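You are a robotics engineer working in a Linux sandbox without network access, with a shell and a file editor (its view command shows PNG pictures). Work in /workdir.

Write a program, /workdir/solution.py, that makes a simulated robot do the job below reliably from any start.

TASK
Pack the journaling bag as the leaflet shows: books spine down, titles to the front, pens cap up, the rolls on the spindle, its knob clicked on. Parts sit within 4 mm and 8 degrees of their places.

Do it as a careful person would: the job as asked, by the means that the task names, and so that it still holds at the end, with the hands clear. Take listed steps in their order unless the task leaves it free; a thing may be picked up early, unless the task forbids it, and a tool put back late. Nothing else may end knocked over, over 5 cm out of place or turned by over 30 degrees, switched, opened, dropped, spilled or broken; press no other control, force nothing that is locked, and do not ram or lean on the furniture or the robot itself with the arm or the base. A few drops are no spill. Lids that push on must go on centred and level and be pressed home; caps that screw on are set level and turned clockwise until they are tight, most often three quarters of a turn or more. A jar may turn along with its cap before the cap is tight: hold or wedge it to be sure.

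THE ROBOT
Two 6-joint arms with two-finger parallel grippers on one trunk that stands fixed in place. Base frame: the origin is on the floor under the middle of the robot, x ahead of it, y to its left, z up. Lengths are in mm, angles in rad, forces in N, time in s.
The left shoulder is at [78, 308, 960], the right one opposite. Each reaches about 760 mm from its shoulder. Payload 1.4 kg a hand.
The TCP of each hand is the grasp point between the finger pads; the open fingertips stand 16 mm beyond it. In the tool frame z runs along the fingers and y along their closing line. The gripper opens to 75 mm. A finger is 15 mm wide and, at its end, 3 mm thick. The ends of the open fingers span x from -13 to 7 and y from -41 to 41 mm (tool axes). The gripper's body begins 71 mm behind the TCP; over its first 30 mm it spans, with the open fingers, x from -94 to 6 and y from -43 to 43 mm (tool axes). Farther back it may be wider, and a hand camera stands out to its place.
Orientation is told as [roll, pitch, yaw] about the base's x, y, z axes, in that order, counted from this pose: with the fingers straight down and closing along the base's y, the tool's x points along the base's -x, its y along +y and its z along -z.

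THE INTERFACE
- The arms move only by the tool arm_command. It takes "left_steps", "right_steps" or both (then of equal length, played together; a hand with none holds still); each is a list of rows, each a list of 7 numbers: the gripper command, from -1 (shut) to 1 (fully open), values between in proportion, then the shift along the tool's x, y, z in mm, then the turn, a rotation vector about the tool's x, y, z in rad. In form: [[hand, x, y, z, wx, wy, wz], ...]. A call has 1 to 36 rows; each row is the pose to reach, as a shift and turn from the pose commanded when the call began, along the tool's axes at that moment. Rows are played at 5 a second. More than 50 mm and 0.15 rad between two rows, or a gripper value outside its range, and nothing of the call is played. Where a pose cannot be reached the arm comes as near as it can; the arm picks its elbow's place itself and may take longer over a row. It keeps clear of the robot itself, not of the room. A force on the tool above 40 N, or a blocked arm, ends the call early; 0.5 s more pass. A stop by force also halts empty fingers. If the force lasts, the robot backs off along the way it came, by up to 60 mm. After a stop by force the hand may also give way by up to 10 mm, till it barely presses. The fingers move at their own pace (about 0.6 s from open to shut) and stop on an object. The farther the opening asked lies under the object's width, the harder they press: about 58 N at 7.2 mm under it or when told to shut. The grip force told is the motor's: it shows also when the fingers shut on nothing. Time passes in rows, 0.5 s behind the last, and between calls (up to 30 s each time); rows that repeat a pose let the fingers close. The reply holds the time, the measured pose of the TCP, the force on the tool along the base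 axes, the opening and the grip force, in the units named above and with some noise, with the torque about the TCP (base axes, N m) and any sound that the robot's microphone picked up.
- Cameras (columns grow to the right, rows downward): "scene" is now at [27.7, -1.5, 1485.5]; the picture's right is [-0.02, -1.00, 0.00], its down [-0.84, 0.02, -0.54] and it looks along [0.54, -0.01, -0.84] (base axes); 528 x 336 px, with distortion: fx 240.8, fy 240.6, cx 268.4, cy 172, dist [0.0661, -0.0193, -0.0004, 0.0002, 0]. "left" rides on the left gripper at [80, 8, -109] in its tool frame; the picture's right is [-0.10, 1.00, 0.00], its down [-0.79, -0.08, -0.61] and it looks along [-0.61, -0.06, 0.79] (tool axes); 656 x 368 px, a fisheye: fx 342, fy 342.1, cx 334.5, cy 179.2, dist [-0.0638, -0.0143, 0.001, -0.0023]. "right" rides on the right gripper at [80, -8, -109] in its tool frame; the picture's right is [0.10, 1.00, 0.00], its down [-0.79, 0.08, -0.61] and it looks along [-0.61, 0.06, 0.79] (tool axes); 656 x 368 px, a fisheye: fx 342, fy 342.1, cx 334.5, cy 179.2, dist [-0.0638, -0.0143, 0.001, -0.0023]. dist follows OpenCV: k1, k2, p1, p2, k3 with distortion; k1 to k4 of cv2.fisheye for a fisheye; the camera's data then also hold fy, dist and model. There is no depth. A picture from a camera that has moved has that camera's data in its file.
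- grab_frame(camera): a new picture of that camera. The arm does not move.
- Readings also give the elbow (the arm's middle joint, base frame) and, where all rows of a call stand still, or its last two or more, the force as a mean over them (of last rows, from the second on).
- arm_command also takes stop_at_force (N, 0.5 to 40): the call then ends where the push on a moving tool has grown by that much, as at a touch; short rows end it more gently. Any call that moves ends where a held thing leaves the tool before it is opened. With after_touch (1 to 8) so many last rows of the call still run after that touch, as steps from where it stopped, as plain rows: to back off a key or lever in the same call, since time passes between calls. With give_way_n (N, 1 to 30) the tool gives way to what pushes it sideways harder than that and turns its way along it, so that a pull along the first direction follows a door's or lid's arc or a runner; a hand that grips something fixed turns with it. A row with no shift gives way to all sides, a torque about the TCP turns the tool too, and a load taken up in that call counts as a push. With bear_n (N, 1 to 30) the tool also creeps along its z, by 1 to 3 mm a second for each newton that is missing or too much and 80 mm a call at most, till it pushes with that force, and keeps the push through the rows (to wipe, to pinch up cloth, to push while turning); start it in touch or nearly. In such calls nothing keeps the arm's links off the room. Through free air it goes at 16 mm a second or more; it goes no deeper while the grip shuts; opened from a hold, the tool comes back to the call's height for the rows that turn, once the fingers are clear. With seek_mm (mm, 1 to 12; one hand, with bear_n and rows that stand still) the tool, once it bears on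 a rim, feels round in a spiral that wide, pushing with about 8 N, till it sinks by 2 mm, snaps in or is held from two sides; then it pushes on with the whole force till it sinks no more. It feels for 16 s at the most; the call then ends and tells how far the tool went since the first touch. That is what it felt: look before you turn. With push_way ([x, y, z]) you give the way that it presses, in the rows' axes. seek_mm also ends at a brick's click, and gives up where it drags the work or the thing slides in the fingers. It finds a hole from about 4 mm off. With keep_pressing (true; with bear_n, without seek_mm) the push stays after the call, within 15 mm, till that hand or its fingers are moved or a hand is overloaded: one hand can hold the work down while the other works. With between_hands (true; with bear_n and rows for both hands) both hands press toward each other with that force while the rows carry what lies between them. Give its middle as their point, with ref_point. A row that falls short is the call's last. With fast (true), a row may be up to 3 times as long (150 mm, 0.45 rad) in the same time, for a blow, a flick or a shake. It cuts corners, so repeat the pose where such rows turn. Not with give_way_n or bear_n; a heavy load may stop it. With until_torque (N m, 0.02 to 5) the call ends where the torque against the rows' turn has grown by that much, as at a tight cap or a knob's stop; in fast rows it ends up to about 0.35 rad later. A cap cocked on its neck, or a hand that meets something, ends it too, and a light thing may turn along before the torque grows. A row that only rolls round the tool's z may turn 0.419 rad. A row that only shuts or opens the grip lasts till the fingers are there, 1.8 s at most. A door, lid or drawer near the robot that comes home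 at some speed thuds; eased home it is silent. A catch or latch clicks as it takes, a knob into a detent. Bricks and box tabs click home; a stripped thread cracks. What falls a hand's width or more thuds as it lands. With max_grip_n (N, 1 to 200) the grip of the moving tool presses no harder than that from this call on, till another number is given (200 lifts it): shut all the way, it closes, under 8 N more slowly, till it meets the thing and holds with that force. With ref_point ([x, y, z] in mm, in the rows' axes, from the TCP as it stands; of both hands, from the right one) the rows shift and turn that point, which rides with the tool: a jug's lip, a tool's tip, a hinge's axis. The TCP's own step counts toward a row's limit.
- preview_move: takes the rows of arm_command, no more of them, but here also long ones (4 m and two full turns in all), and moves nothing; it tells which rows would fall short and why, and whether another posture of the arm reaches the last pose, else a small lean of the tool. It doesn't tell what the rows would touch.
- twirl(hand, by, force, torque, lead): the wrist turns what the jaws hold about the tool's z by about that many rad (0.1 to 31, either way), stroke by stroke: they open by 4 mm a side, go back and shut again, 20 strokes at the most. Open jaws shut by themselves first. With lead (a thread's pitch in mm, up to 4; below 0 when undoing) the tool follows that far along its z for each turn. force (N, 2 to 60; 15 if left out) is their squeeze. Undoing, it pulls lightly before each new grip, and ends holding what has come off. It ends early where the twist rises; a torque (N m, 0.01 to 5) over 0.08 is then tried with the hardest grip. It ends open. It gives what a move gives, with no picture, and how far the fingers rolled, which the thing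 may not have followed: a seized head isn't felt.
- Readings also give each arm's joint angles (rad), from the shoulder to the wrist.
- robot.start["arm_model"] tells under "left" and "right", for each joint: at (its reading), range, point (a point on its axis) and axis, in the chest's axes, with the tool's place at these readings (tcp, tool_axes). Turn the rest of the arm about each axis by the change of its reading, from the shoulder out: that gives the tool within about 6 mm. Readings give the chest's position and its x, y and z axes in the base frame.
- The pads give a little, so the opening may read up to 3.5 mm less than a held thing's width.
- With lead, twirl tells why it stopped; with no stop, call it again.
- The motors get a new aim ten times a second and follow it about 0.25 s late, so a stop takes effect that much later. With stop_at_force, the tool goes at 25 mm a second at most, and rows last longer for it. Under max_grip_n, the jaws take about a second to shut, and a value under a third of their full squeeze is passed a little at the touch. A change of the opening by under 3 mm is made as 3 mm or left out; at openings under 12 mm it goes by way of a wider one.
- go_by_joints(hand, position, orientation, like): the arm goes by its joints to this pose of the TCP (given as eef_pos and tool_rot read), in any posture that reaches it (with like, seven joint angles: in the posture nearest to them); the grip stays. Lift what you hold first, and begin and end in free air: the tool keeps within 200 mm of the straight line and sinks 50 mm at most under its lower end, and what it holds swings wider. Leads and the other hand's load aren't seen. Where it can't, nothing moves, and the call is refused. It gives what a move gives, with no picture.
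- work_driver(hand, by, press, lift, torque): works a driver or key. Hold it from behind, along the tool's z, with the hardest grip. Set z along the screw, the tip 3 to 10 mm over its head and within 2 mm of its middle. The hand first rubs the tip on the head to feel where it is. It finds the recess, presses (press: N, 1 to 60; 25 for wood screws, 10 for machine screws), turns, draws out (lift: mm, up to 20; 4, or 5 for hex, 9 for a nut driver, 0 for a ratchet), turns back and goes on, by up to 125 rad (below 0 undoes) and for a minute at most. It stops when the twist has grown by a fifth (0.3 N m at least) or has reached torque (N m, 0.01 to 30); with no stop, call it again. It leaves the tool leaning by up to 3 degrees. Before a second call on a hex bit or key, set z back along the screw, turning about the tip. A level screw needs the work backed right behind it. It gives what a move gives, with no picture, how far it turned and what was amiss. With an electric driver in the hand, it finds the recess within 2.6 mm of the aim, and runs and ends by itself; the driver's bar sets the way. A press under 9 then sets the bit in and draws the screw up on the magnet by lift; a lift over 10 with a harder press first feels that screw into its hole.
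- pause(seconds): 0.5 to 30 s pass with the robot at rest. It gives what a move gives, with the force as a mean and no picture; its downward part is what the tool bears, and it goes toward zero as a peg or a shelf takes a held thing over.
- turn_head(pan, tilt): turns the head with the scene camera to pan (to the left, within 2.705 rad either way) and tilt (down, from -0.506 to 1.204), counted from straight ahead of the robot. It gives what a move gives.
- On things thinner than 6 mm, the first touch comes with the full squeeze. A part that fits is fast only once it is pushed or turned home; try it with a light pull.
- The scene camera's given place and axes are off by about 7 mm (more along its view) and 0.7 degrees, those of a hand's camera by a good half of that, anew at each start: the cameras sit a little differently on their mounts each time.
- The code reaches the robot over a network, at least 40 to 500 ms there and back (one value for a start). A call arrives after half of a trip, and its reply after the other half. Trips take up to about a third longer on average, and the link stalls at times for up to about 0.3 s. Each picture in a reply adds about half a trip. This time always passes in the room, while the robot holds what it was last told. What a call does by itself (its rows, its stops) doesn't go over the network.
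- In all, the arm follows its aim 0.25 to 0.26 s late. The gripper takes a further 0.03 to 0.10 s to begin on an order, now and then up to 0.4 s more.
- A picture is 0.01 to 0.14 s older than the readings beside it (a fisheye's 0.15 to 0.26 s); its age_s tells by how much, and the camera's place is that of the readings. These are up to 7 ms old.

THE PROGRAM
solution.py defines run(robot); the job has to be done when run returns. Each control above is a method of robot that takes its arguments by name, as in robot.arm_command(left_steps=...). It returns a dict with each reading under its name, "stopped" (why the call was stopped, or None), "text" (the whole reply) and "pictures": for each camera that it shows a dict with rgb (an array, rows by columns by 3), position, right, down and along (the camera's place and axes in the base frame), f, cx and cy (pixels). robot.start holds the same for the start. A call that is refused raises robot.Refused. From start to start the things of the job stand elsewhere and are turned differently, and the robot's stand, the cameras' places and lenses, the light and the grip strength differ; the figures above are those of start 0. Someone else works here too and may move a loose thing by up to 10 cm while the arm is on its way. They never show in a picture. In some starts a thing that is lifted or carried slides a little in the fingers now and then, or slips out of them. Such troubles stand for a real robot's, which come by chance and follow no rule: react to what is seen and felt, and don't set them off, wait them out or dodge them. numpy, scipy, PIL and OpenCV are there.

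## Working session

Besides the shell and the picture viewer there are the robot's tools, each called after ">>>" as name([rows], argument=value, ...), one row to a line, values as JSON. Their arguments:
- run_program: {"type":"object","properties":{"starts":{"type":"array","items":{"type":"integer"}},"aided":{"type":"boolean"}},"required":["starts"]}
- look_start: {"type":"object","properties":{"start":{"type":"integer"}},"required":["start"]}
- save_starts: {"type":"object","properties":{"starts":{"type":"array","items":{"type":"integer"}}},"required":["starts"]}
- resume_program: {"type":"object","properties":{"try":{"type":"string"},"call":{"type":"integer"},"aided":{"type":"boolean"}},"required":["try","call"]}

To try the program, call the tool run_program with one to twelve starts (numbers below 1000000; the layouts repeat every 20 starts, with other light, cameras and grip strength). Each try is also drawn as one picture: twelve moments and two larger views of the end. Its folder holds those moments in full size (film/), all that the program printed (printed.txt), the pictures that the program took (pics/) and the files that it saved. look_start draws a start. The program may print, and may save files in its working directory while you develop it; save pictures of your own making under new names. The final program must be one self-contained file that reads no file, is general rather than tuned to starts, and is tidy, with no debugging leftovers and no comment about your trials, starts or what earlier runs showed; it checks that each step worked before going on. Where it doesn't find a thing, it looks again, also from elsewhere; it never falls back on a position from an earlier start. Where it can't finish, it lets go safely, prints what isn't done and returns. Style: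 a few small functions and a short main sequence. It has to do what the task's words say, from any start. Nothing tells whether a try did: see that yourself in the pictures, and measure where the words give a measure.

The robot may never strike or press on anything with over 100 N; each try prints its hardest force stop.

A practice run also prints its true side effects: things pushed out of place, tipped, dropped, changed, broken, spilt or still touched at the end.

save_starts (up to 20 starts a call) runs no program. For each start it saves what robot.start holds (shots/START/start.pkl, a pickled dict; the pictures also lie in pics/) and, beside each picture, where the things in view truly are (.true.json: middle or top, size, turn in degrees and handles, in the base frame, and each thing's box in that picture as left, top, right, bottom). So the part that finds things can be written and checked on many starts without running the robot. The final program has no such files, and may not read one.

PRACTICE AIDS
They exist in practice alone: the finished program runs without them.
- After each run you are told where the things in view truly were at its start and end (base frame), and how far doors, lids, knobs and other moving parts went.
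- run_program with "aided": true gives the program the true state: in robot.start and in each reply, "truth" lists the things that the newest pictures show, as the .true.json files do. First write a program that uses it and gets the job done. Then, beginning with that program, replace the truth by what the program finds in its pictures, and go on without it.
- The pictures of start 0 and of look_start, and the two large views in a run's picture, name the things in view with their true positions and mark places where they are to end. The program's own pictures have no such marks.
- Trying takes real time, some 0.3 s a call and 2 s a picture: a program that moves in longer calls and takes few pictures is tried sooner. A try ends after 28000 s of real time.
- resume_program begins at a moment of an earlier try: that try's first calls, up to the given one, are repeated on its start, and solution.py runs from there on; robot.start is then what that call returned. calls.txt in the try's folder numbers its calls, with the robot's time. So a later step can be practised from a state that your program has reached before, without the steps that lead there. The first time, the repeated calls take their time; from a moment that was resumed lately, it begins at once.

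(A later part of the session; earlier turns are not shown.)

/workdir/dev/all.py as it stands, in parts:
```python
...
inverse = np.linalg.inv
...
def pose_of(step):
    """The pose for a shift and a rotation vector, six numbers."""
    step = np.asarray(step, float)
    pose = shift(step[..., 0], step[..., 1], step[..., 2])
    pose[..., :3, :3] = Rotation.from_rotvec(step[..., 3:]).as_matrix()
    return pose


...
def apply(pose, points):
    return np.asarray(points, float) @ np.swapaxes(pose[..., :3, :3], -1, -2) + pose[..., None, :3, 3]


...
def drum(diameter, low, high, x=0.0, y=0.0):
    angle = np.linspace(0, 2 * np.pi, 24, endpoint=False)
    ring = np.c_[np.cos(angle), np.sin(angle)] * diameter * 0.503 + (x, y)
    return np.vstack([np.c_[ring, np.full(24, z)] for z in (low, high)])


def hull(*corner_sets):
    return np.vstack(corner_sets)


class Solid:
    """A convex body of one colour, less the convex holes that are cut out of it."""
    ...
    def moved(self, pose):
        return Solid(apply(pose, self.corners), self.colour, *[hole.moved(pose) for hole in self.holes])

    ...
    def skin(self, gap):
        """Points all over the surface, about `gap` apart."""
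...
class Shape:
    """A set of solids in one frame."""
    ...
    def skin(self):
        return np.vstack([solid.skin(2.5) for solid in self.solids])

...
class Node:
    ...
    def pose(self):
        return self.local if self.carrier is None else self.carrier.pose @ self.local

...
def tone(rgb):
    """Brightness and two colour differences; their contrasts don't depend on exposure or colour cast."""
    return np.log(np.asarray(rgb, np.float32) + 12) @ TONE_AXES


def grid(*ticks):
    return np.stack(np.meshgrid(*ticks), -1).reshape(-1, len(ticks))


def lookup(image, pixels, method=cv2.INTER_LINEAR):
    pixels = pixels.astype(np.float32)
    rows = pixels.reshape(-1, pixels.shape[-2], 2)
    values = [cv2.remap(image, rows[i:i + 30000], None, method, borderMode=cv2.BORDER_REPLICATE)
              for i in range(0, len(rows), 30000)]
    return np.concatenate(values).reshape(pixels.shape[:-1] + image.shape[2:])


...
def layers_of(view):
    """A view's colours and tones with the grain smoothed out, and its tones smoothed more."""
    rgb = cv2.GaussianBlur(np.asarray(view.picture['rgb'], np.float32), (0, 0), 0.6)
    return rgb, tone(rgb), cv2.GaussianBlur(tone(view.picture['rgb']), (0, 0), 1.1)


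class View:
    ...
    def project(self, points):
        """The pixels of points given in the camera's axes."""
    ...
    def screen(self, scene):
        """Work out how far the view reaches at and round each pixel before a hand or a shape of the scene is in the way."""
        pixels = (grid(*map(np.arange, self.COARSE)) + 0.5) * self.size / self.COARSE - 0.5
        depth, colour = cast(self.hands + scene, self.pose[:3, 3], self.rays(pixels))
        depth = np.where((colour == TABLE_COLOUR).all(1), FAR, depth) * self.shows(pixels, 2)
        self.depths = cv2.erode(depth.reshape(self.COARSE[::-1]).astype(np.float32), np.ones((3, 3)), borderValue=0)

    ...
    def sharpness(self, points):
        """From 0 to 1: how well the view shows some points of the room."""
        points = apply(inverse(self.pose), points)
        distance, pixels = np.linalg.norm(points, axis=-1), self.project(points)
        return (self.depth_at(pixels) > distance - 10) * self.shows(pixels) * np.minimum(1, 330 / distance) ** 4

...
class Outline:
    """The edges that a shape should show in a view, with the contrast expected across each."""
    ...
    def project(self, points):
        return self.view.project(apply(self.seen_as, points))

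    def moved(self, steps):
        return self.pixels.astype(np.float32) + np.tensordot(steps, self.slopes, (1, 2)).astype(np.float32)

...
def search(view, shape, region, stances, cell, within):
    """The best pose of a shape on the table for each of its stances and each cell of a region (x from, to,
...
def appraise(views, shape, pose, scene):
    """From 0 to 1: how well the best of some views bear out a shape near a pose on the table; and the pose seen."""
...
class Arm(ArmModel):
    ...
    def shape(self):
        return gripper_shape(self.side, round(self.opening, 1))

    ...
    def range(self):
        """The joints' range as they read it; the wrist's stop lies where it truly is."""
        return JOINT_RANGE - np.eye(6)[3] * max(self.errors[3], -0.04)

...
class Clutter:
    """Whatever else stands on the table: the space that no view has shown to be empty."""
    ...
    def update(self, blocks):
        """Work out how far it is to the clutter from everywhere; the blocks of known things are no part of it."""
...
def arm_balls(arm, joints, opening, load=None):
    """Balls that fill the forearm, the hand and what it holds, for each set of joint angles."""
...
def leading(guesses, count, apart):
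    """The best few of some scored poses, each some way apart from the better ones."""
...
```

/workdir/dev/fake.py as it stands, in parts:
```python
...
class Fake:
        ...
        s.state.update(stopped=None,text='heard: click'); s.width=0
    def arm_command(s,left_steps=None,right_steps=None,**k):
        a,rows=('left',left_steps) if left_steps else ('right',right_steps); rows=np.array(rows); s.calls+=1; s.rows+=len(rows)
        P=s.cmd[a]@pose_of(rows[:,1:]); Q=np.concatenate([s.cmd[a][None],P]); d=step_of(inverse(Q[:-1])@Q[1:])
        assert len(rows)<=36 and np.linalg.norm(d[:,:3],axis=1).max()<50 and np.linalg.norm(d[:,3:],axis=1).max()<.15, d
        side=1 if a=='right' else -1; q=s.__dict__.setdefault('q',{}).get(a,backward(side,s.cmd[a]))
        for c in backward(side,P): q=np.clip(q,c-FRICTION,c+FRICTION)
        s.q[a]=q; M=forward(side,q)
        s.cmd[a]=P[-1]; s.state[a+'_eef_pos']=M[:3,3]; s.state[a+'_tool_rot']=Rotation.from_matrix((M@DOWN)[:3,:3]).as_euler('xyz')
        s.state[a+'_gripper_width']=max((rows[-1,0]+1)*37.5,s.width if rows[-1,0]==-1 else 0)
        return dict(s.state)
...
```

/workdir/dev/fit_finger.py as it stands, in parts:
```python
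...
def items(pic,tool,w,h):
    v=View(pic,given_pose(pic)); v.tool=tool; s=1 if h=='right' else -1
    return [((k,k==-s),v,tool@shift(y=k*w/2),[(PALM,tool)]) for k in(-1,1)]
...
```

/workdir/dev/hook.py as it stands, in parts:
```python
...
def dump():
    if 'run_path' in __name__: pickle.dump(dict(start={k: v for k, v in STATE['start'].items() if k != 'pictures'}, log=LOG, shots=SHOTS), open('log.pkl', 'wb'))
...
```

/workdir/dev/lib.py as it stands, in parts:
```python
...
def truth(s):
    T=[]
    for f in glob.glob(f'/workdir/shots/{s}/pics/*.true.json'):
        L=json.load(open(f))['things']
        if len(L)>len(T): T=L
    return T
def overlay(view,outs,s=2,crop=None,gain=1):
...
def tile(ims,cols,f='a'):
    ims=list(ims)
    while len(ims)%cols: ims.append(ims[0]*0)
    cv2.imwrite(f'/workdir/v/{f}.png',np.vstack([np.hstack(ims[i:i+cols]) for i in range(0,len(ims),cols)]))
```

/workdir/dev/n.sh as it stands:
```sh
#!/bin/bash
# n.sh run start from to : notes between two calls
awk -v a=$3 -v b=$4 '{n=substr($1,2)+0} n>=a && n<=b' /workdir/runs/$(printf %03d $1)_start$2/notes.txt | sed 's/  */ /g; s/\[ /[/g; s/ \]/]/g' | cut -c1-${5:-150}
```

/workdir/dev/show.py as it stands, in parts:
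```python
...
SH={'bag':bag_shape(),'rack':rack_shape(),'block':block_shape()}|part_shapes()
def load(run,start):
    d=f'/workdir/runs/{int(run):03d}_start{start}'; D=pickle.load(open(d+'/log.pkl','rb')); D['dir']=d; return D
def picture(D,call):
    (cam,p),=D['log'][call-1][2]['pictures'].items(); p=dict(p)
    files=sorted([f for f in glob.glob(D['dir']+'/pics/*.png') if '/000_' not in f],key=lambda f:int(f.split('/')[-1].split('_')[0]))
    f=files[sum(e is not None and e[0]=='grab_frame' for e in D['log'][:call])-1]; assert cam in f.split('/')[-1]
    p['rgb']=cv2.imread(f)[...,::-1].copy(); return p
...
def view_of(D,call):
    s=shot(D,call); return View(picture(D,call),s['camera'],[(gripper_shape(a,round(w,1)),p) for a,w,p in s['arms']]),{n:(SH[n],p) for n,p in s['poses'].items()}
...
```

View /workdir/v/a.png

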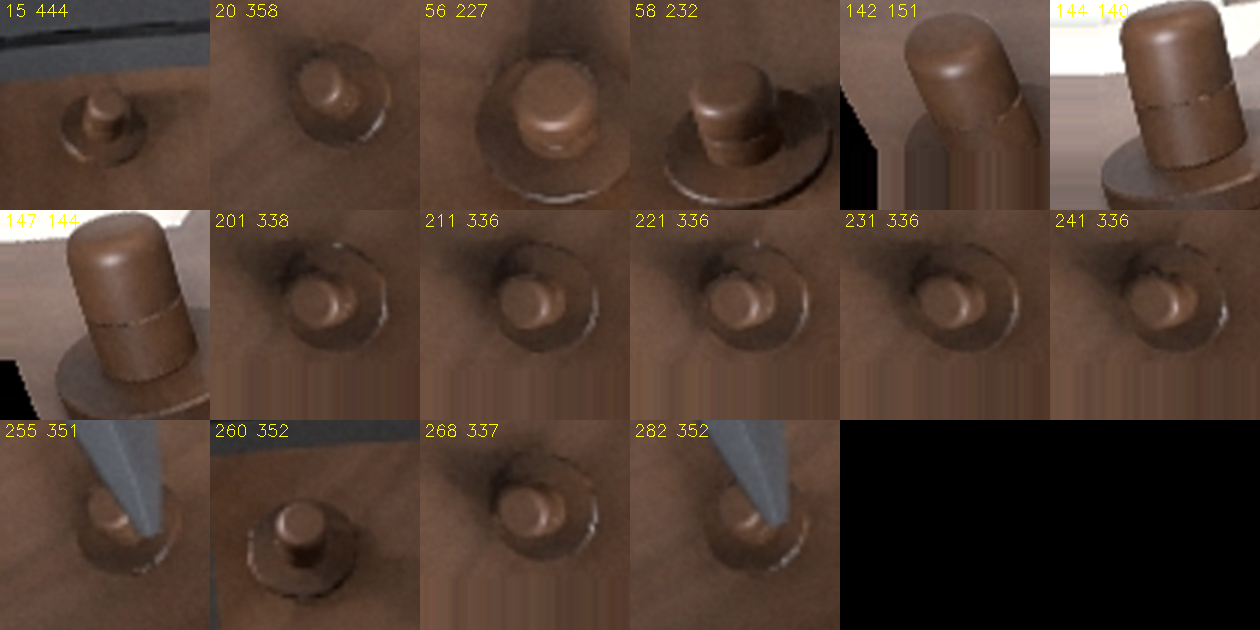

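```bash
cd /workdir/dev; export OMP_NUM_THREADS=1 OPENBLAS_NUM_THREADS=1; cat > s25.py <<'E'
from pf import *
import os
def make(side,top,stem,cap):
    stemh=hull(drum(16.7,3.5,10),drum(16.2,19.5,19.6))
    rest=[Solid(hull(stemh,drum(13.8,20.7,20.8)),stem)] if cap is None else [Solid(stemh,stem),Solid(hull(drum(16.2,19.6,19.7),drum(13.8,20.7,20.8)),cap)]
    return Shape(Solid(drum(36.2,0,3.2),side),Solid(drum(36.2,3.2,3.5),top),*rest)
DARK=make((100,80,68),(84,70,62),(92,74,64),None)
S=pickle.load(open('/tmp/knob.pkl','rb'))
D=load(17,44)
def vo(c):
    v,sc=view_of(D,c); v.screen(list(sc.values())); return v
S=[(st,at,views) for st,at,views,poses,w in S if w.max()>.1]
S+=[('44',np.array([485,542]),[vo(s['call']) for s in D['shots'] if 10<s['call']<53]),('44a',np.array([485,542]),[vo(56)]),('44b',np.array([485,542]),[vo(58)]),('44c',np.array([485,542]),[vo(201)]),('44d',np.array([485,542]),[vo(260)])]
@functools.lru_cache(maxsize=40)
def grain(view,s0,s1,g0):
    t=cv2.GaussianBlur(tone(view.picture['rgb'])[...,0],(0,0),s0); gx=cv2.Sobel(t,-1,1,0,scale=1/8); gy=cv2.Sobel(t,-1,0,1,scale=1/8)
    J=cv2.GaussianBlur(np.dstack([gx*gx-gy*gy,2*gx*gy,gx*gx+gy*gy]),(0,0),s1)
    return J[...,:2]/(J[...,2:]+g0**2)
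def trace(view,shape,pose,reach,par):
    o=Outline(view,shape,pose,[],most=100)
    if len(o.weights)<8: return 0,pose
    g=grid(*[np.arange(-reach,reach+.1,1.)]*2); steps=np.c_[g,np.zeros((len(g),4))]
    n=o.normals; w=np.c_[n[:,0]**2-n[:,1]**2,2*n[:,0]*n[:,1]]
    sc=(lookup(grain(view,*par),o.moved(steps))*w).sum(-1).mean(-1); b=sc.argmax()
    return sc[b],pose@pose_of(steps[b])
def app(views,shape,pose,par):
    samples = apply(pose, shape.skin[::len(shape.skin) // 30 + 1])
    weights = np.array([view.sharpness(samples).mean() for view in views]); total,weight=0,.1
    for i in np.argsort(-weights)[:min(4, np.count_nonzero(weights))]:
        total+=weights[i]*trace(views[i],shape,pose,10,par)[0]; weight+=weights[i]
    return total/weight
if __name__=='__main__':
  if not os.path.exists('/tmp/kc.pkl'):
    C=[]
    for st,at,views in S:
        g=sum((search(v,SH['knob'],(180,780,-650,650),np.eye(4)[None],100,520) for v in views),[])
        C.append([appraise(views,SH['knob'],q,[]) for q in leading(g,14,20)])
    pickle.dump(C,open('/tmp/kc.pkl','wb'))
  C=pickle.load(open('/tmp/kc.pkl','rb'))
  for par in [(0.7,0.8,0.01),(0.7,0.8,0.02),(0.6,0.5,0.01),(1,1,0.006)]:
    out=[]
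    for (st,at,views),A in zip(S,C):
        sc=[app(views,DARK,q,par) for s,q in A]; tr=[i for i,(s,q) in enumerate(A) if np.linalg.norm(q[:2,3]-at)<16]
        fs=max(s for i,s in enumerate(sc) if i not in tr)
        out.append(f"{st}:{sc[tr[0]]:.2f}/{fs:.2f}" if tr else f'{st}:--/{fs:.2f}')
    print(par,' '.join(out),flush=True)
E
time python s25.py
```

```text
(0.7, 0.8, 0.01) 33:0.65/0.38 36:0.62/0.37 37:0.57/0.43 38:0.66/0.34 40:0.53/0.24 43:0.62/0.38 20:0.49/0.64 21:0.44/0.30 22:0.46/0.65 23:0.45/0.67 24:0.55/0.65 25:0.55/0.63 27:0.50/0.64 28:0.44/0.59 29:0.43/0.34 30:0.66/0.39 31:0.48/0.65 32:0.56/0.62 34:0.44/0.22 35:0.45/0.21 44:0.56/0.26 44a:0.63/0.34 44b:0.66/0.33 44c:0.47/0.31 44d:0.52/0.39
(0.7, 0.8, 0.02) 33:0.62/0.30 36:0.56/0.31 37:0.51/0.39 38:0.61/0.30 40:0.47/0.24 43:0.56/0.33 20:0.45/0.64 21:0.41/0.29 22:0.43/0.64 23:0.41/0.66 24:0.51/0.64 25:0.49/0.62 27:0.45/0.63 28:0.41/0.59 29:0.38/0.31 30:0.60/0.33 31:0.43/0.64 32:0.51/0.62 34:0.40/0.21 35:0.41/0.19 44:0.52/0.21 44a:0.58/0.30 44b:0.64/0.28 44c:0.44/0.27 44d:0.49/0.35
(0.6, 0.5, 0.01) 33:0.65/0.35 36:0.61/0.37 37:0.54/0.41 38:0.64/0.34 40:0.55/0.25 43:0.61/0.37 20:0.49/0.65 21:0.44/0.31 22:0.47/0.66 23:0.45/0.66 24:0.55/0.65 25:0.55/0.64 27:0.49/0.65 28:0.44/0.59 29:0.42/0.34 30:0.66/0.39 31:0.47/0.66 32:0.57/0.62 34:0.45/0.23 35:0.46/0.23 44:0.55/0.27 44a:0.62/0.34 44b:0.65/0.31 44c:0.46/0.32 44d:0.51/0.38
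(1, 1, 0.006) 33:0.66/0.45 36:0.63/0.39 37:0.60/0.45 38:0.68/0.36 40:0.51/0.26 43:0.67/0.42 20:0.49/0.64 21:0.44/0.33 22:0.47/0.64 23:0.45/0.67 24:0.53/0.66 25:0.56/0.64 27:0.51/0.64 28:0.46/0.60 29:0.43/0.36 30:0.66/0.42 31:0.51/0.65 32:0.58/0.64 34:0.42/0.24 35:0.44/0.21 44:0.57/0.29 44a:0.66/0.36 44b:0.64/0.35 44c:0.48/0.36 44d:0.52/0.44
real	0m54.174s
user	0m56.021s
sys	0m2.339s
```

```bash
cd /workdir/dev; export OMP_NUM_THREADS=1 OPENBLAS_NUM_THREADS=1; cat > x.py <<'E'
from s25 import *
C=pickle.load(open('/tmp/kc.pkl','rb')); par=(0.7,0.8,0.015); ims=[]
for (st,at,views),A in zip(S,C):
    sc=[app(views,DARK,q,par) for s,q in A]; tr=[i for i,(s,q) in enumerate(A) if np.linalg.norm(q[:2,3]-at)<16]
    f=max((i for i in range(len(A)) if i not in tr),key=lambda i:sc[i]+A[i][0])
    print(st,f'true {A[tr[0]][0]:.2f} {sc[tr[0]]:.2f} false {A[f][0]:.2f} {sc[f]:.2f}',A[f][1][:2,3].round())
    q=A[f][1]; v=max(views,key=lambda v:v.sharpness(apply(q,[(0,0,10)]))[0]); a=v.project(apply(inverse(v.pose)@q,[(0,0,10)]))[0]
    im=np.ascontiguousarray(overlay(v,[Outline(v,DARK,q,[])],2,(a,80),1.3)); cv2.putText(im,f'{st}',(4,16),0,.55,(0,255,255),1); ims.append(im)
tile(ims,7)
E
rm -f ../v/a.png; python x.py
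```

```text
33 true 0.42 0.64 false 0.18 0.34 [687. 604.]
36 true 0.52 0.59 false 0.17 0.34 [643. 652.]
37 true 0.53 0.54 false 0.21 0.41 [621. 641.]
38 true 0.49 0.64 false 0.17 0.32 [748. 599.]
40 true 0.36 0.50 false 0.22 0.20 [567. 176.]
43 true 0.54 0.60 false 0.16 0.35 [643. 646.]
20 true 0.46 0.47 false 0.21 0.64 [529. 379.]
21 true 0.45 0.42 false 0.25 0.30 [ 386. -128.]
22 true 0.56 0.44 false 0.21 0.65 [442. 479.]
23 true 0.47 0.43 false 0.25 0.66 [431. 481.]
24 true 0.33 0.53 false 0.27 0.65 [559. 437.]
25 true 0.52 0.52 false 0.25 0.63 [428. 488.]
27 true 0.53 0.48 false 0.26 0.64 [540. 325.]
28 true 0.57 0.42 false 0.27 0.59 [476. 367.]
29 true 0.40 0.40 false 0.22 0.33 [ 532. -114.]
30 true 0.57 0.64 false 0.21 0.36 [743. 504.]
31 true 0.50 0.46 false 0.23 0.64 [462. 486.]
32 true 0.52 0.54 false 0.25 0.62 [440. 507.]
34 true 0.40 0.42 false 0.29 0.18 [388. 272.]
35 true 0.42 0.43 false 0.27 0.14 [442. 210.]
44 true 0.36 0.54 false 0.31 0.13 [470. 163.]
44a true 0.28 0.61 false 0.25 0.23 [463. 334.]
44b true 0.34 0.65 false 0.13 0.30 [741. 631.]
44c true 0.36 0.45 false 0.15 0.29 [753. 642.]
44d true 0.42 0.50 false 0.19 0.36 [751. 641.]
```

View /workdir/v/a.png

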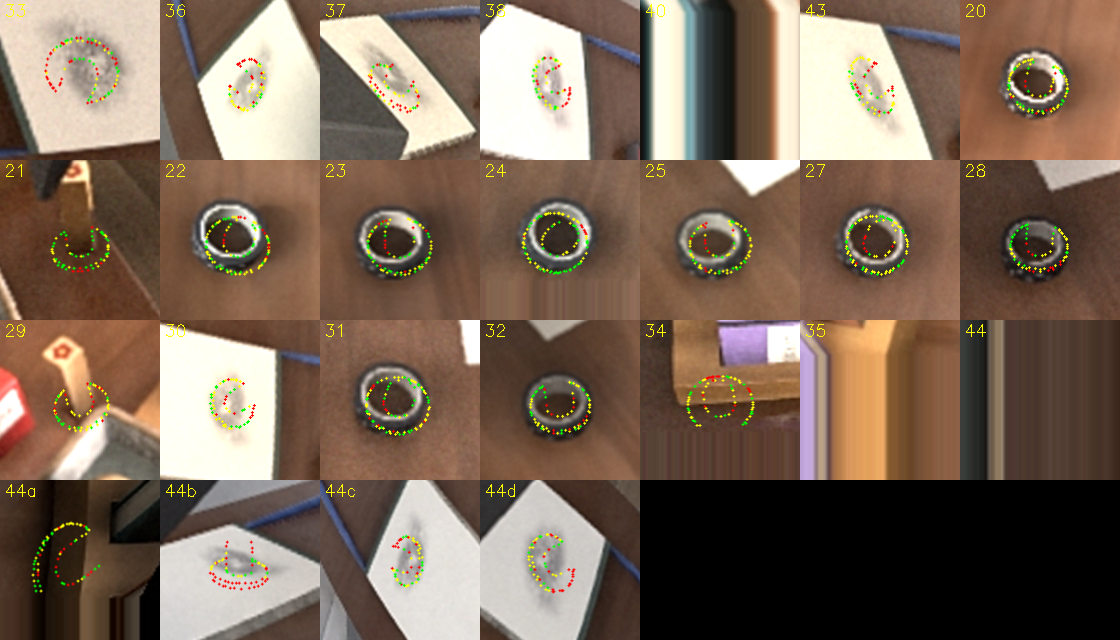

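```bash
cd /workdir/dev; export OMP_NUM_THREADS=1 OPENBLAS_NUM_THREADS=1; ./n.sh 17 44 195 207 130; cat t.py; python t.py 17 44 202 206; cat > x.py <<'E'
from show import *
D=load(17,44)
for c in (203,204,205,206):
    n,kw,r=D['log'][c-1]; print(c,n,r.get('right_eef_pos'),r.get('right_force'),r.get('right_elbow'),[l for l in r['text'].split('\n') if 'leant' in l or 'short' in l or 'near' in l])
for t in truth(4): print(t['name'],{k:v for k,v in t.items() if k in('middle','top','size')})
E
python x.py | head -5; tail -5 ../runs/017_start44/printed.txt
```

```text
[195] look l bag:0.58/852/1.1 block:0.50/95/0.1 black :0.70/558/0.9
[195] PACKED black roll [-0.3 -0.6 0.2] [0.1 0.2]
[195] ===== knob
[195] MISSING knob [0. 0.] 0.0
[198] look r block:0.44/687/3.1 correc:0.46/156/0.9 peg st:0.54/147/1.4 ink pa:0.56/167/0.4
[201] look l rack:0.58/844/1.3
[203] look l bag:0.42/886/3.5 rack:0.59/1602/1.5
[205] MISHAP the right arm is held up
[206] slide 80 [-1.3 3.8 74.3] [-1.3 -0.4 -0.5]
[206] MISSING knob [0. 0.] 0.0
# t.py run start from to : commanded against read joints
from lib import *
D=pickle.load(open(f'/workdir/runs/{int(sys.argv[1]):03d}_start{sys.argv[2]}/log.pkl','rb'))
def rd(r,a):
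    p=shift(*r[a+'_eef_pos']); p[:3,:3]=Rotation.from_euler('xyz',r[a+'_tool_rot']).as_matrix(); return p@DOWN
cmd={a:rd(D['start'],a) for a in ('left','right')}
for i,e in enumerate(D['log'],1):
    if e is None or e[0]!='arm_command': continue
    w,k,r=e; a='left' if 'left_steps' in k else 'right'; s=1 if a=='right' else -1
    rows=cmd[a]@pose_of(np.array(k[a+'_steps'])[:,1:]); cmd[a]=rows[-1]; q=backward(s,rows); got=backward(s,rd(r,a))
    lag=(q[-1]-got)*1e3
    if int(sys.argv[3])<=i<=int(sys.argv[4]): print(i,a[0],len(rows),'cmd',q[-1],'lag',lag.round().astype(int),'pos',np.round(r[a+'_eef_pos']).astype(int),'d',(cmd[a]-rd(r,a))[:3,3].round().astype(int),'F',np.round(r[a+'_force']).astype(int))
    if r['stopped']: cmd[a]=rd(r,a)
202 l 29 cmd [0.09 1.03 0.67 1.11 1.1  1.49] lag [  5   0  20 -22 -11  12] pos [606 138 936] d [ 0 -4 -4] F [-4  0  0]
204 l 23 cmd [-1.01 -0.09  1.62  1.42  1.59  0.  ] lag [-8 -6  3 12  4 -9] pos [ 190  506 1047] d [-5 -2  1] F [1 1 1]
205 r 20 cmd [-0.08  0.96  0.71  1.28  1.12  1.72] lag [  4  68  37   8 -22  10] pos [ 605 -239  991] d [ -7   6 -44] F [-6  1  9]
206 r 17 cmd [-0.1   0.87  0.45  1.38  1.11  1.72] lag [ -3  29 -64  36  -9   7] pos [ 604 -239 1064] d [ 1 -1  3] F [-1  0  0]
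203 grab_frame None None None []
204 arm_command [196.3, -497.3, 1041.8] [-0.6, -0.4, 1.0] [58.1, -297.9, 1223.1] []
205 arm_command [604.9, -239.0, 991.4] [-6.3, 1.4, 9.0] [285.1, -319.9, 1125.9] []
206 arm_command [604.3, -239.3, 1064.5] [-1.3, -0.4, -0.5] [275.1, -319.9, 1136.9] []
journaling bag {'size': [270.0, 150.0, 111.0]}
Trying again: the right arm is held up.
Trying again: the right arm is held up.
Trying again: the knob is not to be seen.
FAILED knob
end real 1737s cpu 140s rss 349 {'go_by_joints': 2, 'arm_command': 1197, 'turn_head': 1, 'grab_frame': 258}
```

```bash
cd /workdir/dev; export OMP_NUM_THREADS=1 OPENBLAS_NUM_THREADS=1; ls ../runs/017_start44/film; cat > x.py <<'E'
from show import *
import types
D=load(17,44)
print(D['log'][204][2]['text'])
print([ {k:v for k,v in t.items() if k!='box'} for t in truth(4)][:3])
for t in truth(4): print(t['name'], [t[k] for k in t if k not in ('name','box','handles')])
E
python x.py | cut -c1-250 | head -40
```

```text
00_0s.png
01_26s.png
02_58s.png
03_96s.png
04_162s.png
05_210s.png
06_262s.png
07_326s.png
08_405s.png
09_534s.png
10_659s.png
11_790s.png
time_s: 482.5
left_eef_pos: [189.3, 506.3, 1047.1]
left_tool_rot: [0.012, -0.192, 1.012]
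left_force: [1.4, -0.3, 1.4]
left_wrist_torque: [0.03, 0.0, 0.04]
left_gripper_width: 60.8
left_finger_force: 0.2
left_joint angles: [-1.002, -0.084, 0.0, 1.62, 1.414, 1.585, 0.009]
left_elbow: [59.2, 298.0, 1223.2]
right_eef_pos: [604.9, -239.0, 991.4]
right_tool_rot: [0.267, 0.447, -1.674]
right_force: [-6.3, 1.4, 9.0]
right_wrist_torque: [-1.12, 0.15, -0.25]
right_gripper_width: 75.0
right_finger_force: 0.0
right_joint angles: [-0.087, 0.892, 0.0, 0.67, 1.278, 1.145, 1.712]
right_elbow: [285.1, -319.9, 1125.9]
right joints allow a turn about the tool's z of: [0.175, -0.349]
chest position: [-0.1, 0.2, 959.9]
chest axes: [[1.0, 0.0, 0.0003], [0.0, 1.0, -0.0001], [-0.0003, 0.0001, 1.0]]
head pan, tilt: [-0.002, 0.998]
[{'name': 'journaling bag', 'centre': [504.0, -7.0, 805.0], 'size': [270.0, 150.0, 111.0], 'yaw': -76.0, 'tilt': 0, 'foot_top_z': [750.0, 861.0]}, {'name': 'ticket album', 'centre': [384.0, 269.0, 796.0], 'size': [125.0, 10.0, 80.0], 'yaw': -96.0, 't
journaling bag [[504.0, -7.0, 805.0], [270.0, 150.0, 111.0], -76.0, 0, [750.0, 861.0]]
ticket album [[384.0, 269.0, 796.0], [125.0, 10.0, 80.0], -96.0, 0, [756.0, 836.0]]
pocket diary [[422.0, 265.0, 802.0], [140.0, 12.0, 92.0], -96.0, 0, [756.0, 848.0]]
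sketchbook [[460.0, 260.0, 808.0], [148.0, 14.0, 105.0], -96.0, 0, [756.0, 861.0]]
travel journal [[498.0, 256.0, 816.0], [160.0, 16.0, 120.0], -96.0, 0, [756.0, 876.0]]
felt pen [[486.0, -266.0, 823.0], [13.0, 13.0, 135.0], -80.0, 0, [756.0, 891.0]]
felt pen [[523.0, -206.0, 823.0], [13.0, 13.0, 135.0], -80.0, 0, [756.0, 891.0]]
felt pen [[450.0, -325.0, 823.0], [13.0, 13.0, 135.0], -80.0, 0, [756.0, 891.0]]
felt pen [[532.0, -258.0, 823.0], [13.0, 13.0, 135.0], -80.0, 0, [756.0, 891.0]]
felt pen [[495.0, -317.0, 823.0], [13.0, 13.0, 135.0], -80.0, 0, [756.0, 891.0]]
short ruler [[481.0, -214.0, 831.0], [26.0, 4.0, 150.0], -80.0, 3, [756.0, 906.0]]
paste stick [[441.0, -273.0, 810.0], [20.0, 20.0, 85.0], -80.0, 0, [768.0, 853.0]]
sleeved eraser [[387.0, -230.0, 798.0], [22.0, 12.0, 60.0], -80.0, 0, [768.0, 828.0]]
correction roller [[340.0, -195.0, 786.0], [30.0, 16.0, 72.0], -56.0, 0, [750.0, 822.0]]
peg stamp [[334.0, -112.0, 780.0], [18.0, 18.0, 61.0], 51.0, 0, [750.0, 811.0]]
small ink pad [[325.0, -250.0, 777.0], [36.0, 17.0, 54.0], 80.0, 0, [750.0, 804.0]]
```

View /workdir/runs/017_start44/film.png

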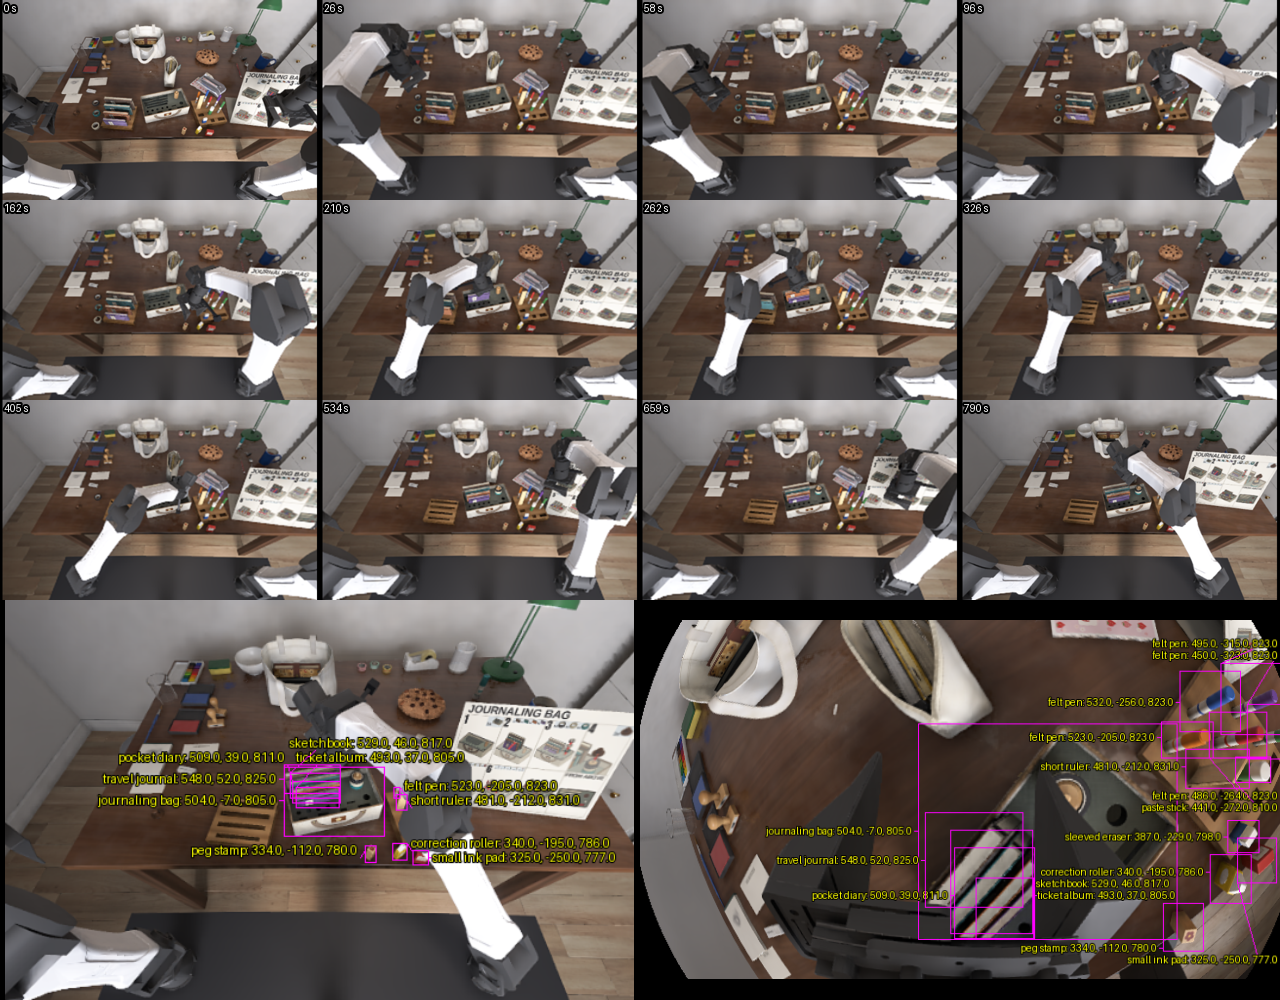

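```bash
cd /workdir/dev; export OMP_NUM_THREADS=1 OPENBLAS_NUM_THREADS=1; ls ../runs/017_start44/*.pkl; cat > ck.py <<'E'
from show import *
import types, lib
def ck(run,start,call):
    m=types.ModuleType('<run_path>'); m.__dict__.update(lib.__dict__); sys.modules['<run_path>']=m
    room=pickle.load(open(f'/workdir/runs/{run:03d}_start{start}/ck_{call}.pkl','rb')); room.clutter.points=Clutter().points
    for n,t in room.things.items(): t.shape=SH[n]
    return room
def heightmap(room,s=5):
    c=room.clutter; h=(c.distances<0).sum(-1)
    im=cv2.applyColorMap(np.uint8(h*9),cv2.COLORMAP_JET); im[h==0]=0
    return np.ascontiguousarray(cv2.resize(im,None,fx=s,fy=s,interpolation=cv2.INTER_NEAREST)[::-1,::-1])
def at(p,s=5): return int((800-p[1])/10*s-s/2),int((900-p[0])/10*s-s/2)
E
cat > x.py <<'E'
from ck import *
room=ck(17,44,195); D=load(17,44); arm=room.arms[1]
q=np.array([-0.087,0.892,0.67,1.278,1.145,1.712]); B=arm_balls(arm,q,75)
im=heightmap(room,8)
for b in B:
    if b[3]>15: cv2.circle(im,at(b,8),int(b[3]*.8),(255,255,255),1); 
print(B[B[:,3]>22].round())
p=picture(D,[i+1 for i,e in enumerate(D['log']) if e[0]=='grab_frame'][0])['rgb'][...,::-1]
p=cv2.resize(p,(1280,815))
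cv2.imwrite('/workdir/v/a.png',np.vstack([im,p[:600]]))
E
rm -f ../v/a.png; python x.py
```

```text
../runs/017_start44/ck_104.pkl
../runs/017_start44/ck_122.pkl
../runs/017_start44/ck_140.pkl
../runs/017_start44/ck_158.pkl
../runs/017_start44/ck_177.pkl
../runs/017_start44/ck_195.pkl
../runs/017_start44/ck_62.pkl
../runs/017_start44/ck_80.pkl
../runs/017_start44/log.pkl
[[ 558. -327. 1082.   40.]
 [ 543. -343. 1121.   45.]
 [ 563. -209. 1122.   26.]
 [ 528. -341. 1188.   50.]
 [ 543. -342. 1140.   50.]
 [ 404. -330. 1187.   50.]
 [ 463. -335. 1187.   50.]]
```

View /workdir/v/a.png

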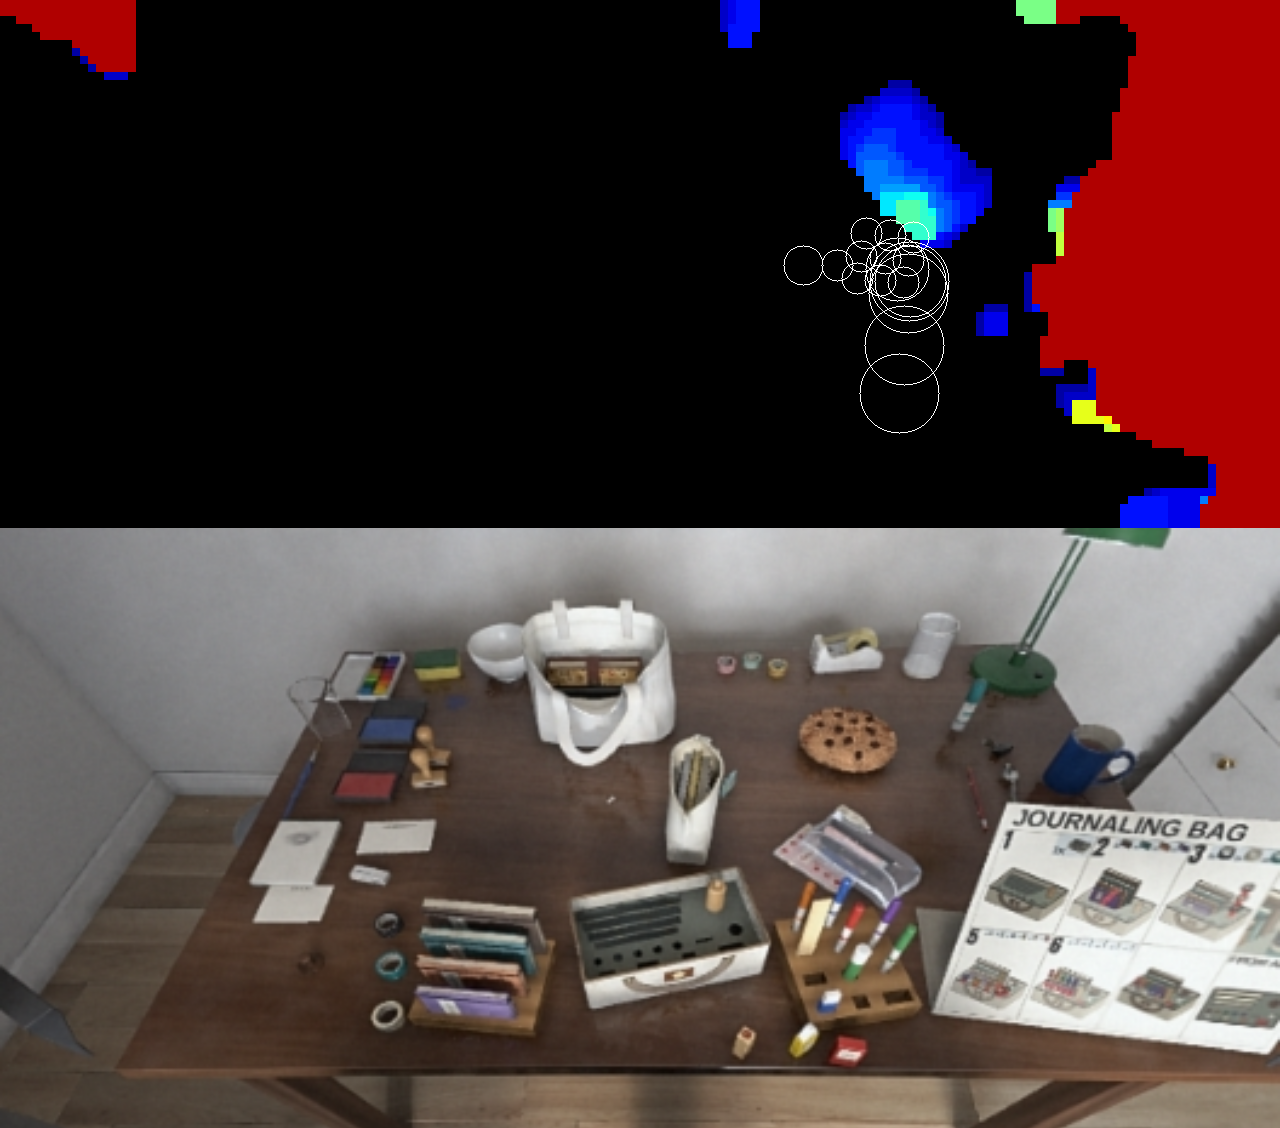

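```bash
cd /workdir/dev; export OMP_NUM_THREADS=1 OPENBLAS_NUM_THREADS=1; cat > x.py <<'E'
from ck import *
room=ck(17,44,195); c=room.clutter
D=load(17,44)
print([(i+1,round(e[2]['time_s'])) for i,e in enumerate(D['log']) if i>200 and 'time_s' in e[2] and e[0]=='arm_command' and 'right_steps' in e[1]][:14])
solid=(c.empty<2)&(3*c.empty<=c.seen)
ims=[]
for k in (0,2,5,10,16,22):
    im=np.dstack([(c.seen[...,k]==0)*255,solid[...,k]*200,np.clip(c.empty[...,k]*12,0,255)]).astype(np.uint8)
    im=np.ascontiguousarray(cv2.resize(im,None,fx=4,fy=4,interpolation=cv2.INTER_NEAREST)[::-1,::-1]); cv2.putText(im,str(760+10*k),(4,16),0,.55,(255,255,255),1); ims.append(im)
a=np.vstack([np.hstack(ims[i:i+2]) for i in (0,2,4)])
f=[cv2.imread(f'/workdir/runs/017_start44/film/{n}.png') for n in ('09_534s','10_659s')]; print(f[0].shape)
f=np.hstack([cv2.resize(x,(640,int(640*x.shape[0]/x.shape[1]))) for x in f])
cv2.imwrite('/workdir/v/a.png',np.vstack([a,f]))
E
rm -f ../v/a.png; python x.py
```

```text
[(205, 482), (206, 486), (207, 494), (209, 500), (215, 523), (216, 527), (217, 534), (219, 540), (225, 563), (226, 567), (227, 574), (229, 580), (235, 603), (236, 607)]
(400, 640, 3)
```

View /workdir/v/a.png

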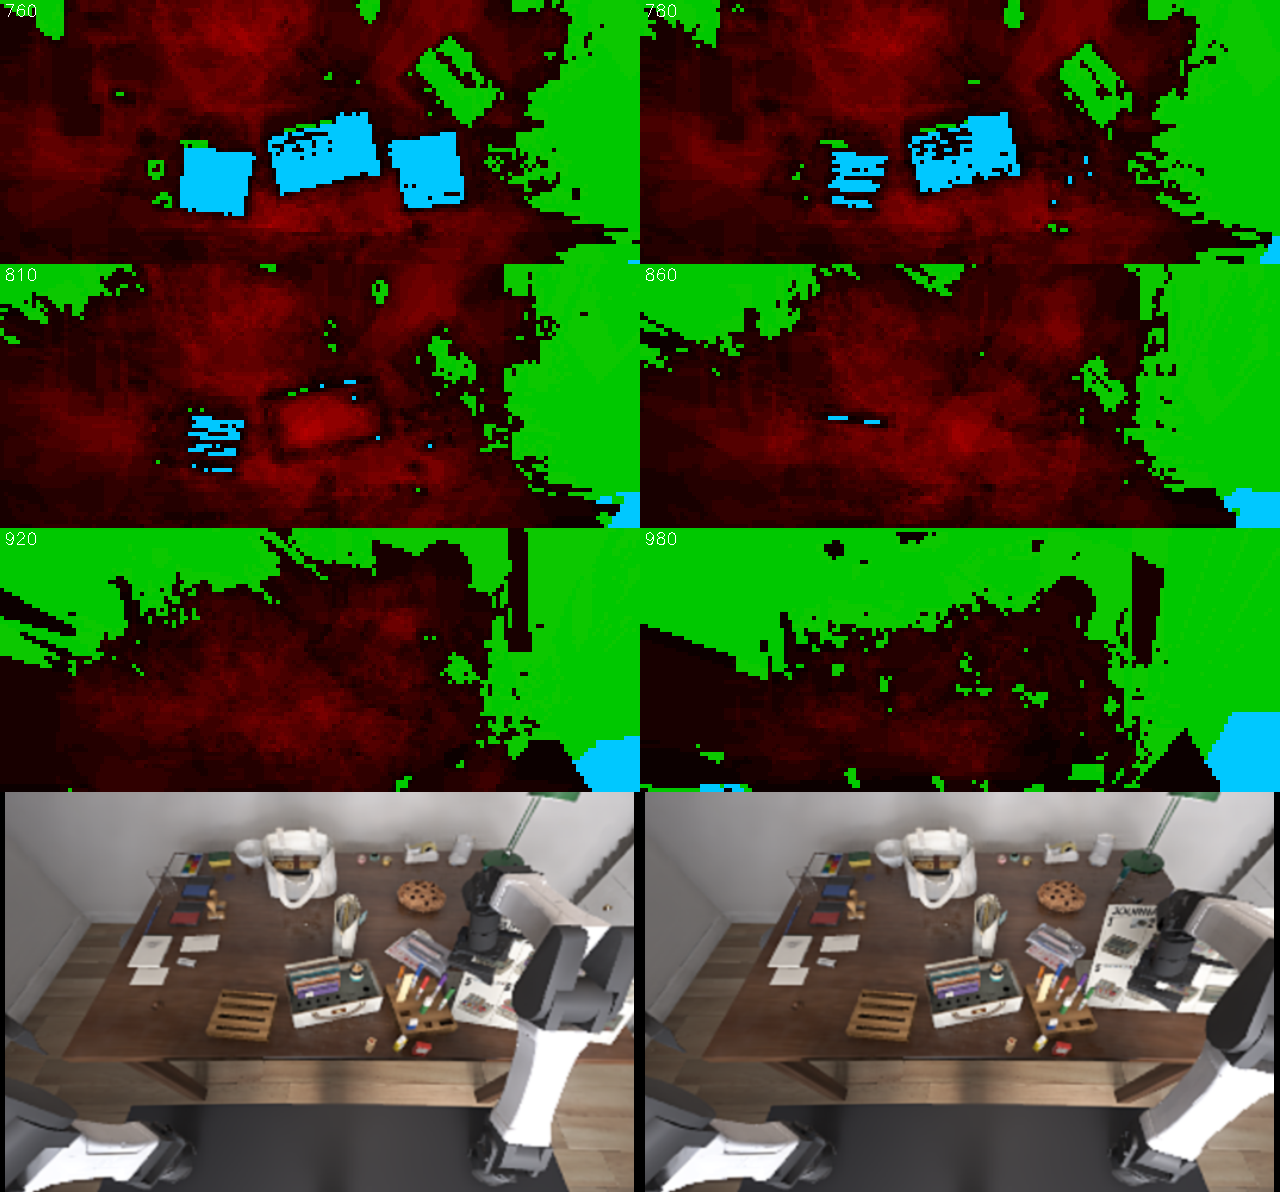

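```bash
cd /workdir/dev; export OMP_NUM_THREADS=1 OPENBLAS_NUM_THREADS=1; cat > x.py <<'E'
from ck import *
ims=[]
for st in (44,41,47):
    D=load(17,st); cs=[s['call'] for s in D['shots'] if s['call']<50]
    for c in [cs[0],cs[3],cs[-6],cs[-3]]:
        v,sc=view_of(D,c); t=layers_of(v)[2]
        bare=cv2.erode(np.uint8((t[...,1]+t[...,2]>0.6)&(t[...,1]<1.2)),np.ones((5,5)))
        im=v.picture['rgb'][...,::-1].copy(); im[bare>0]=im[bare>0]//2+(0,100,0)
        if v.fisheye: im=im[::-1,::-1]
        ims.append(cv2.resize(im,(426,240),interpolation=cv2.INTER_AREA))
tile(ims,3)
E
rm -f ../v/a.png; python x.py
```

```text
(no output)
```

View /workdir/v/a.png

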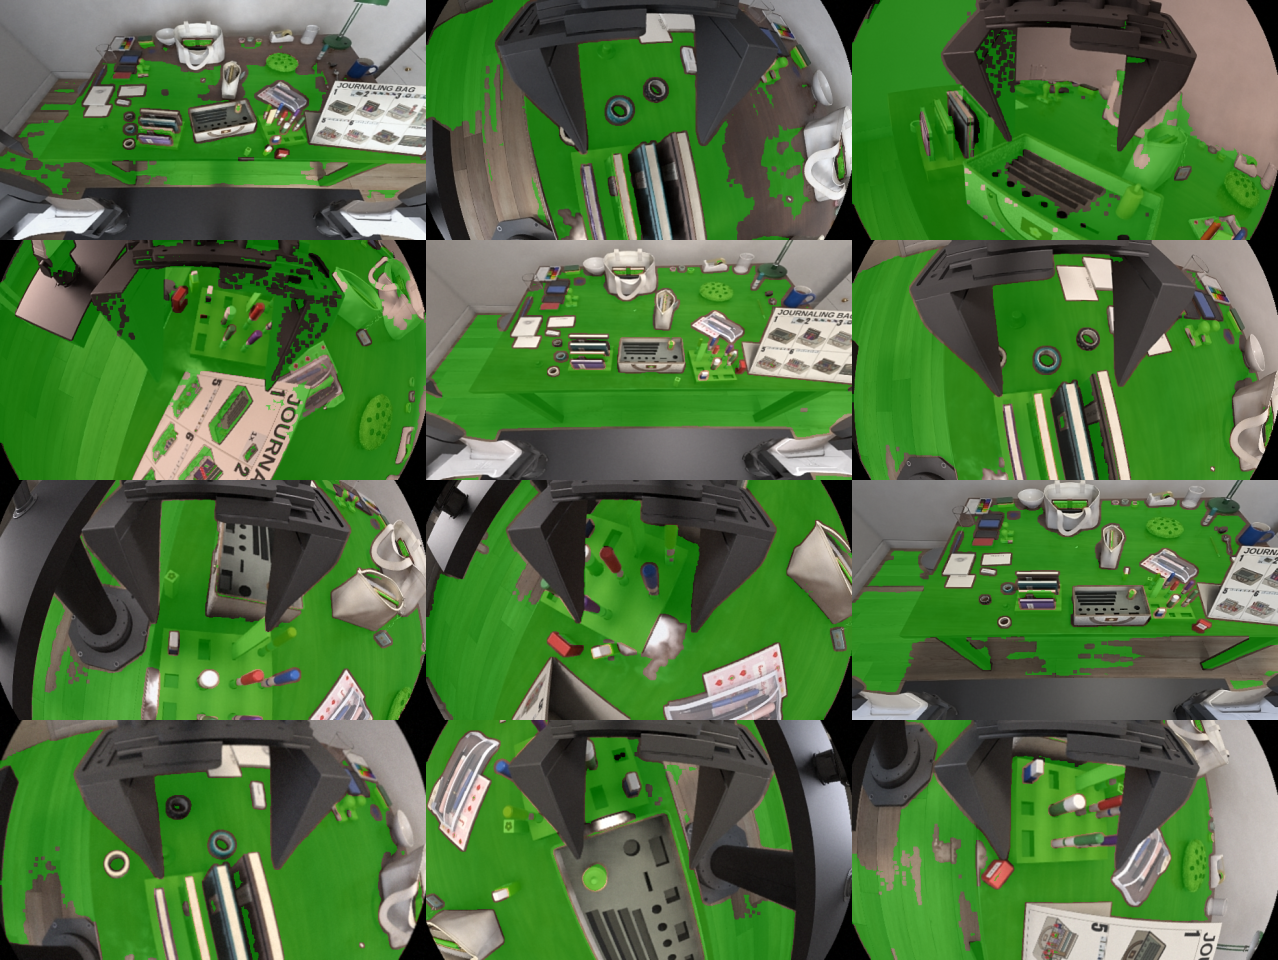

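```bash
cd /workdir/dev; export OMP_NUM_THREADS=1 OPENBLAS_NUM_THREADS=1; ls ../shots | tr '\n' ' '; cat > x.py <<'E'
from lib import *
ims=[]
for s in range(20):
    im=cv2.imread(f'/workdir/shots/{s}/pics/000_scene.png')[40:250,272:].copy(); cv2.putText(im,str(s),(4,16),0,.55,(0,255,255),1); ims.append(im)
tile(ims,5)
E
rm -f ../v/a.png; python x.py
```

```text
0 1 10 11 12 13 14 15 16 17 18 19 2 3 4 5 6 7 8 9 
```

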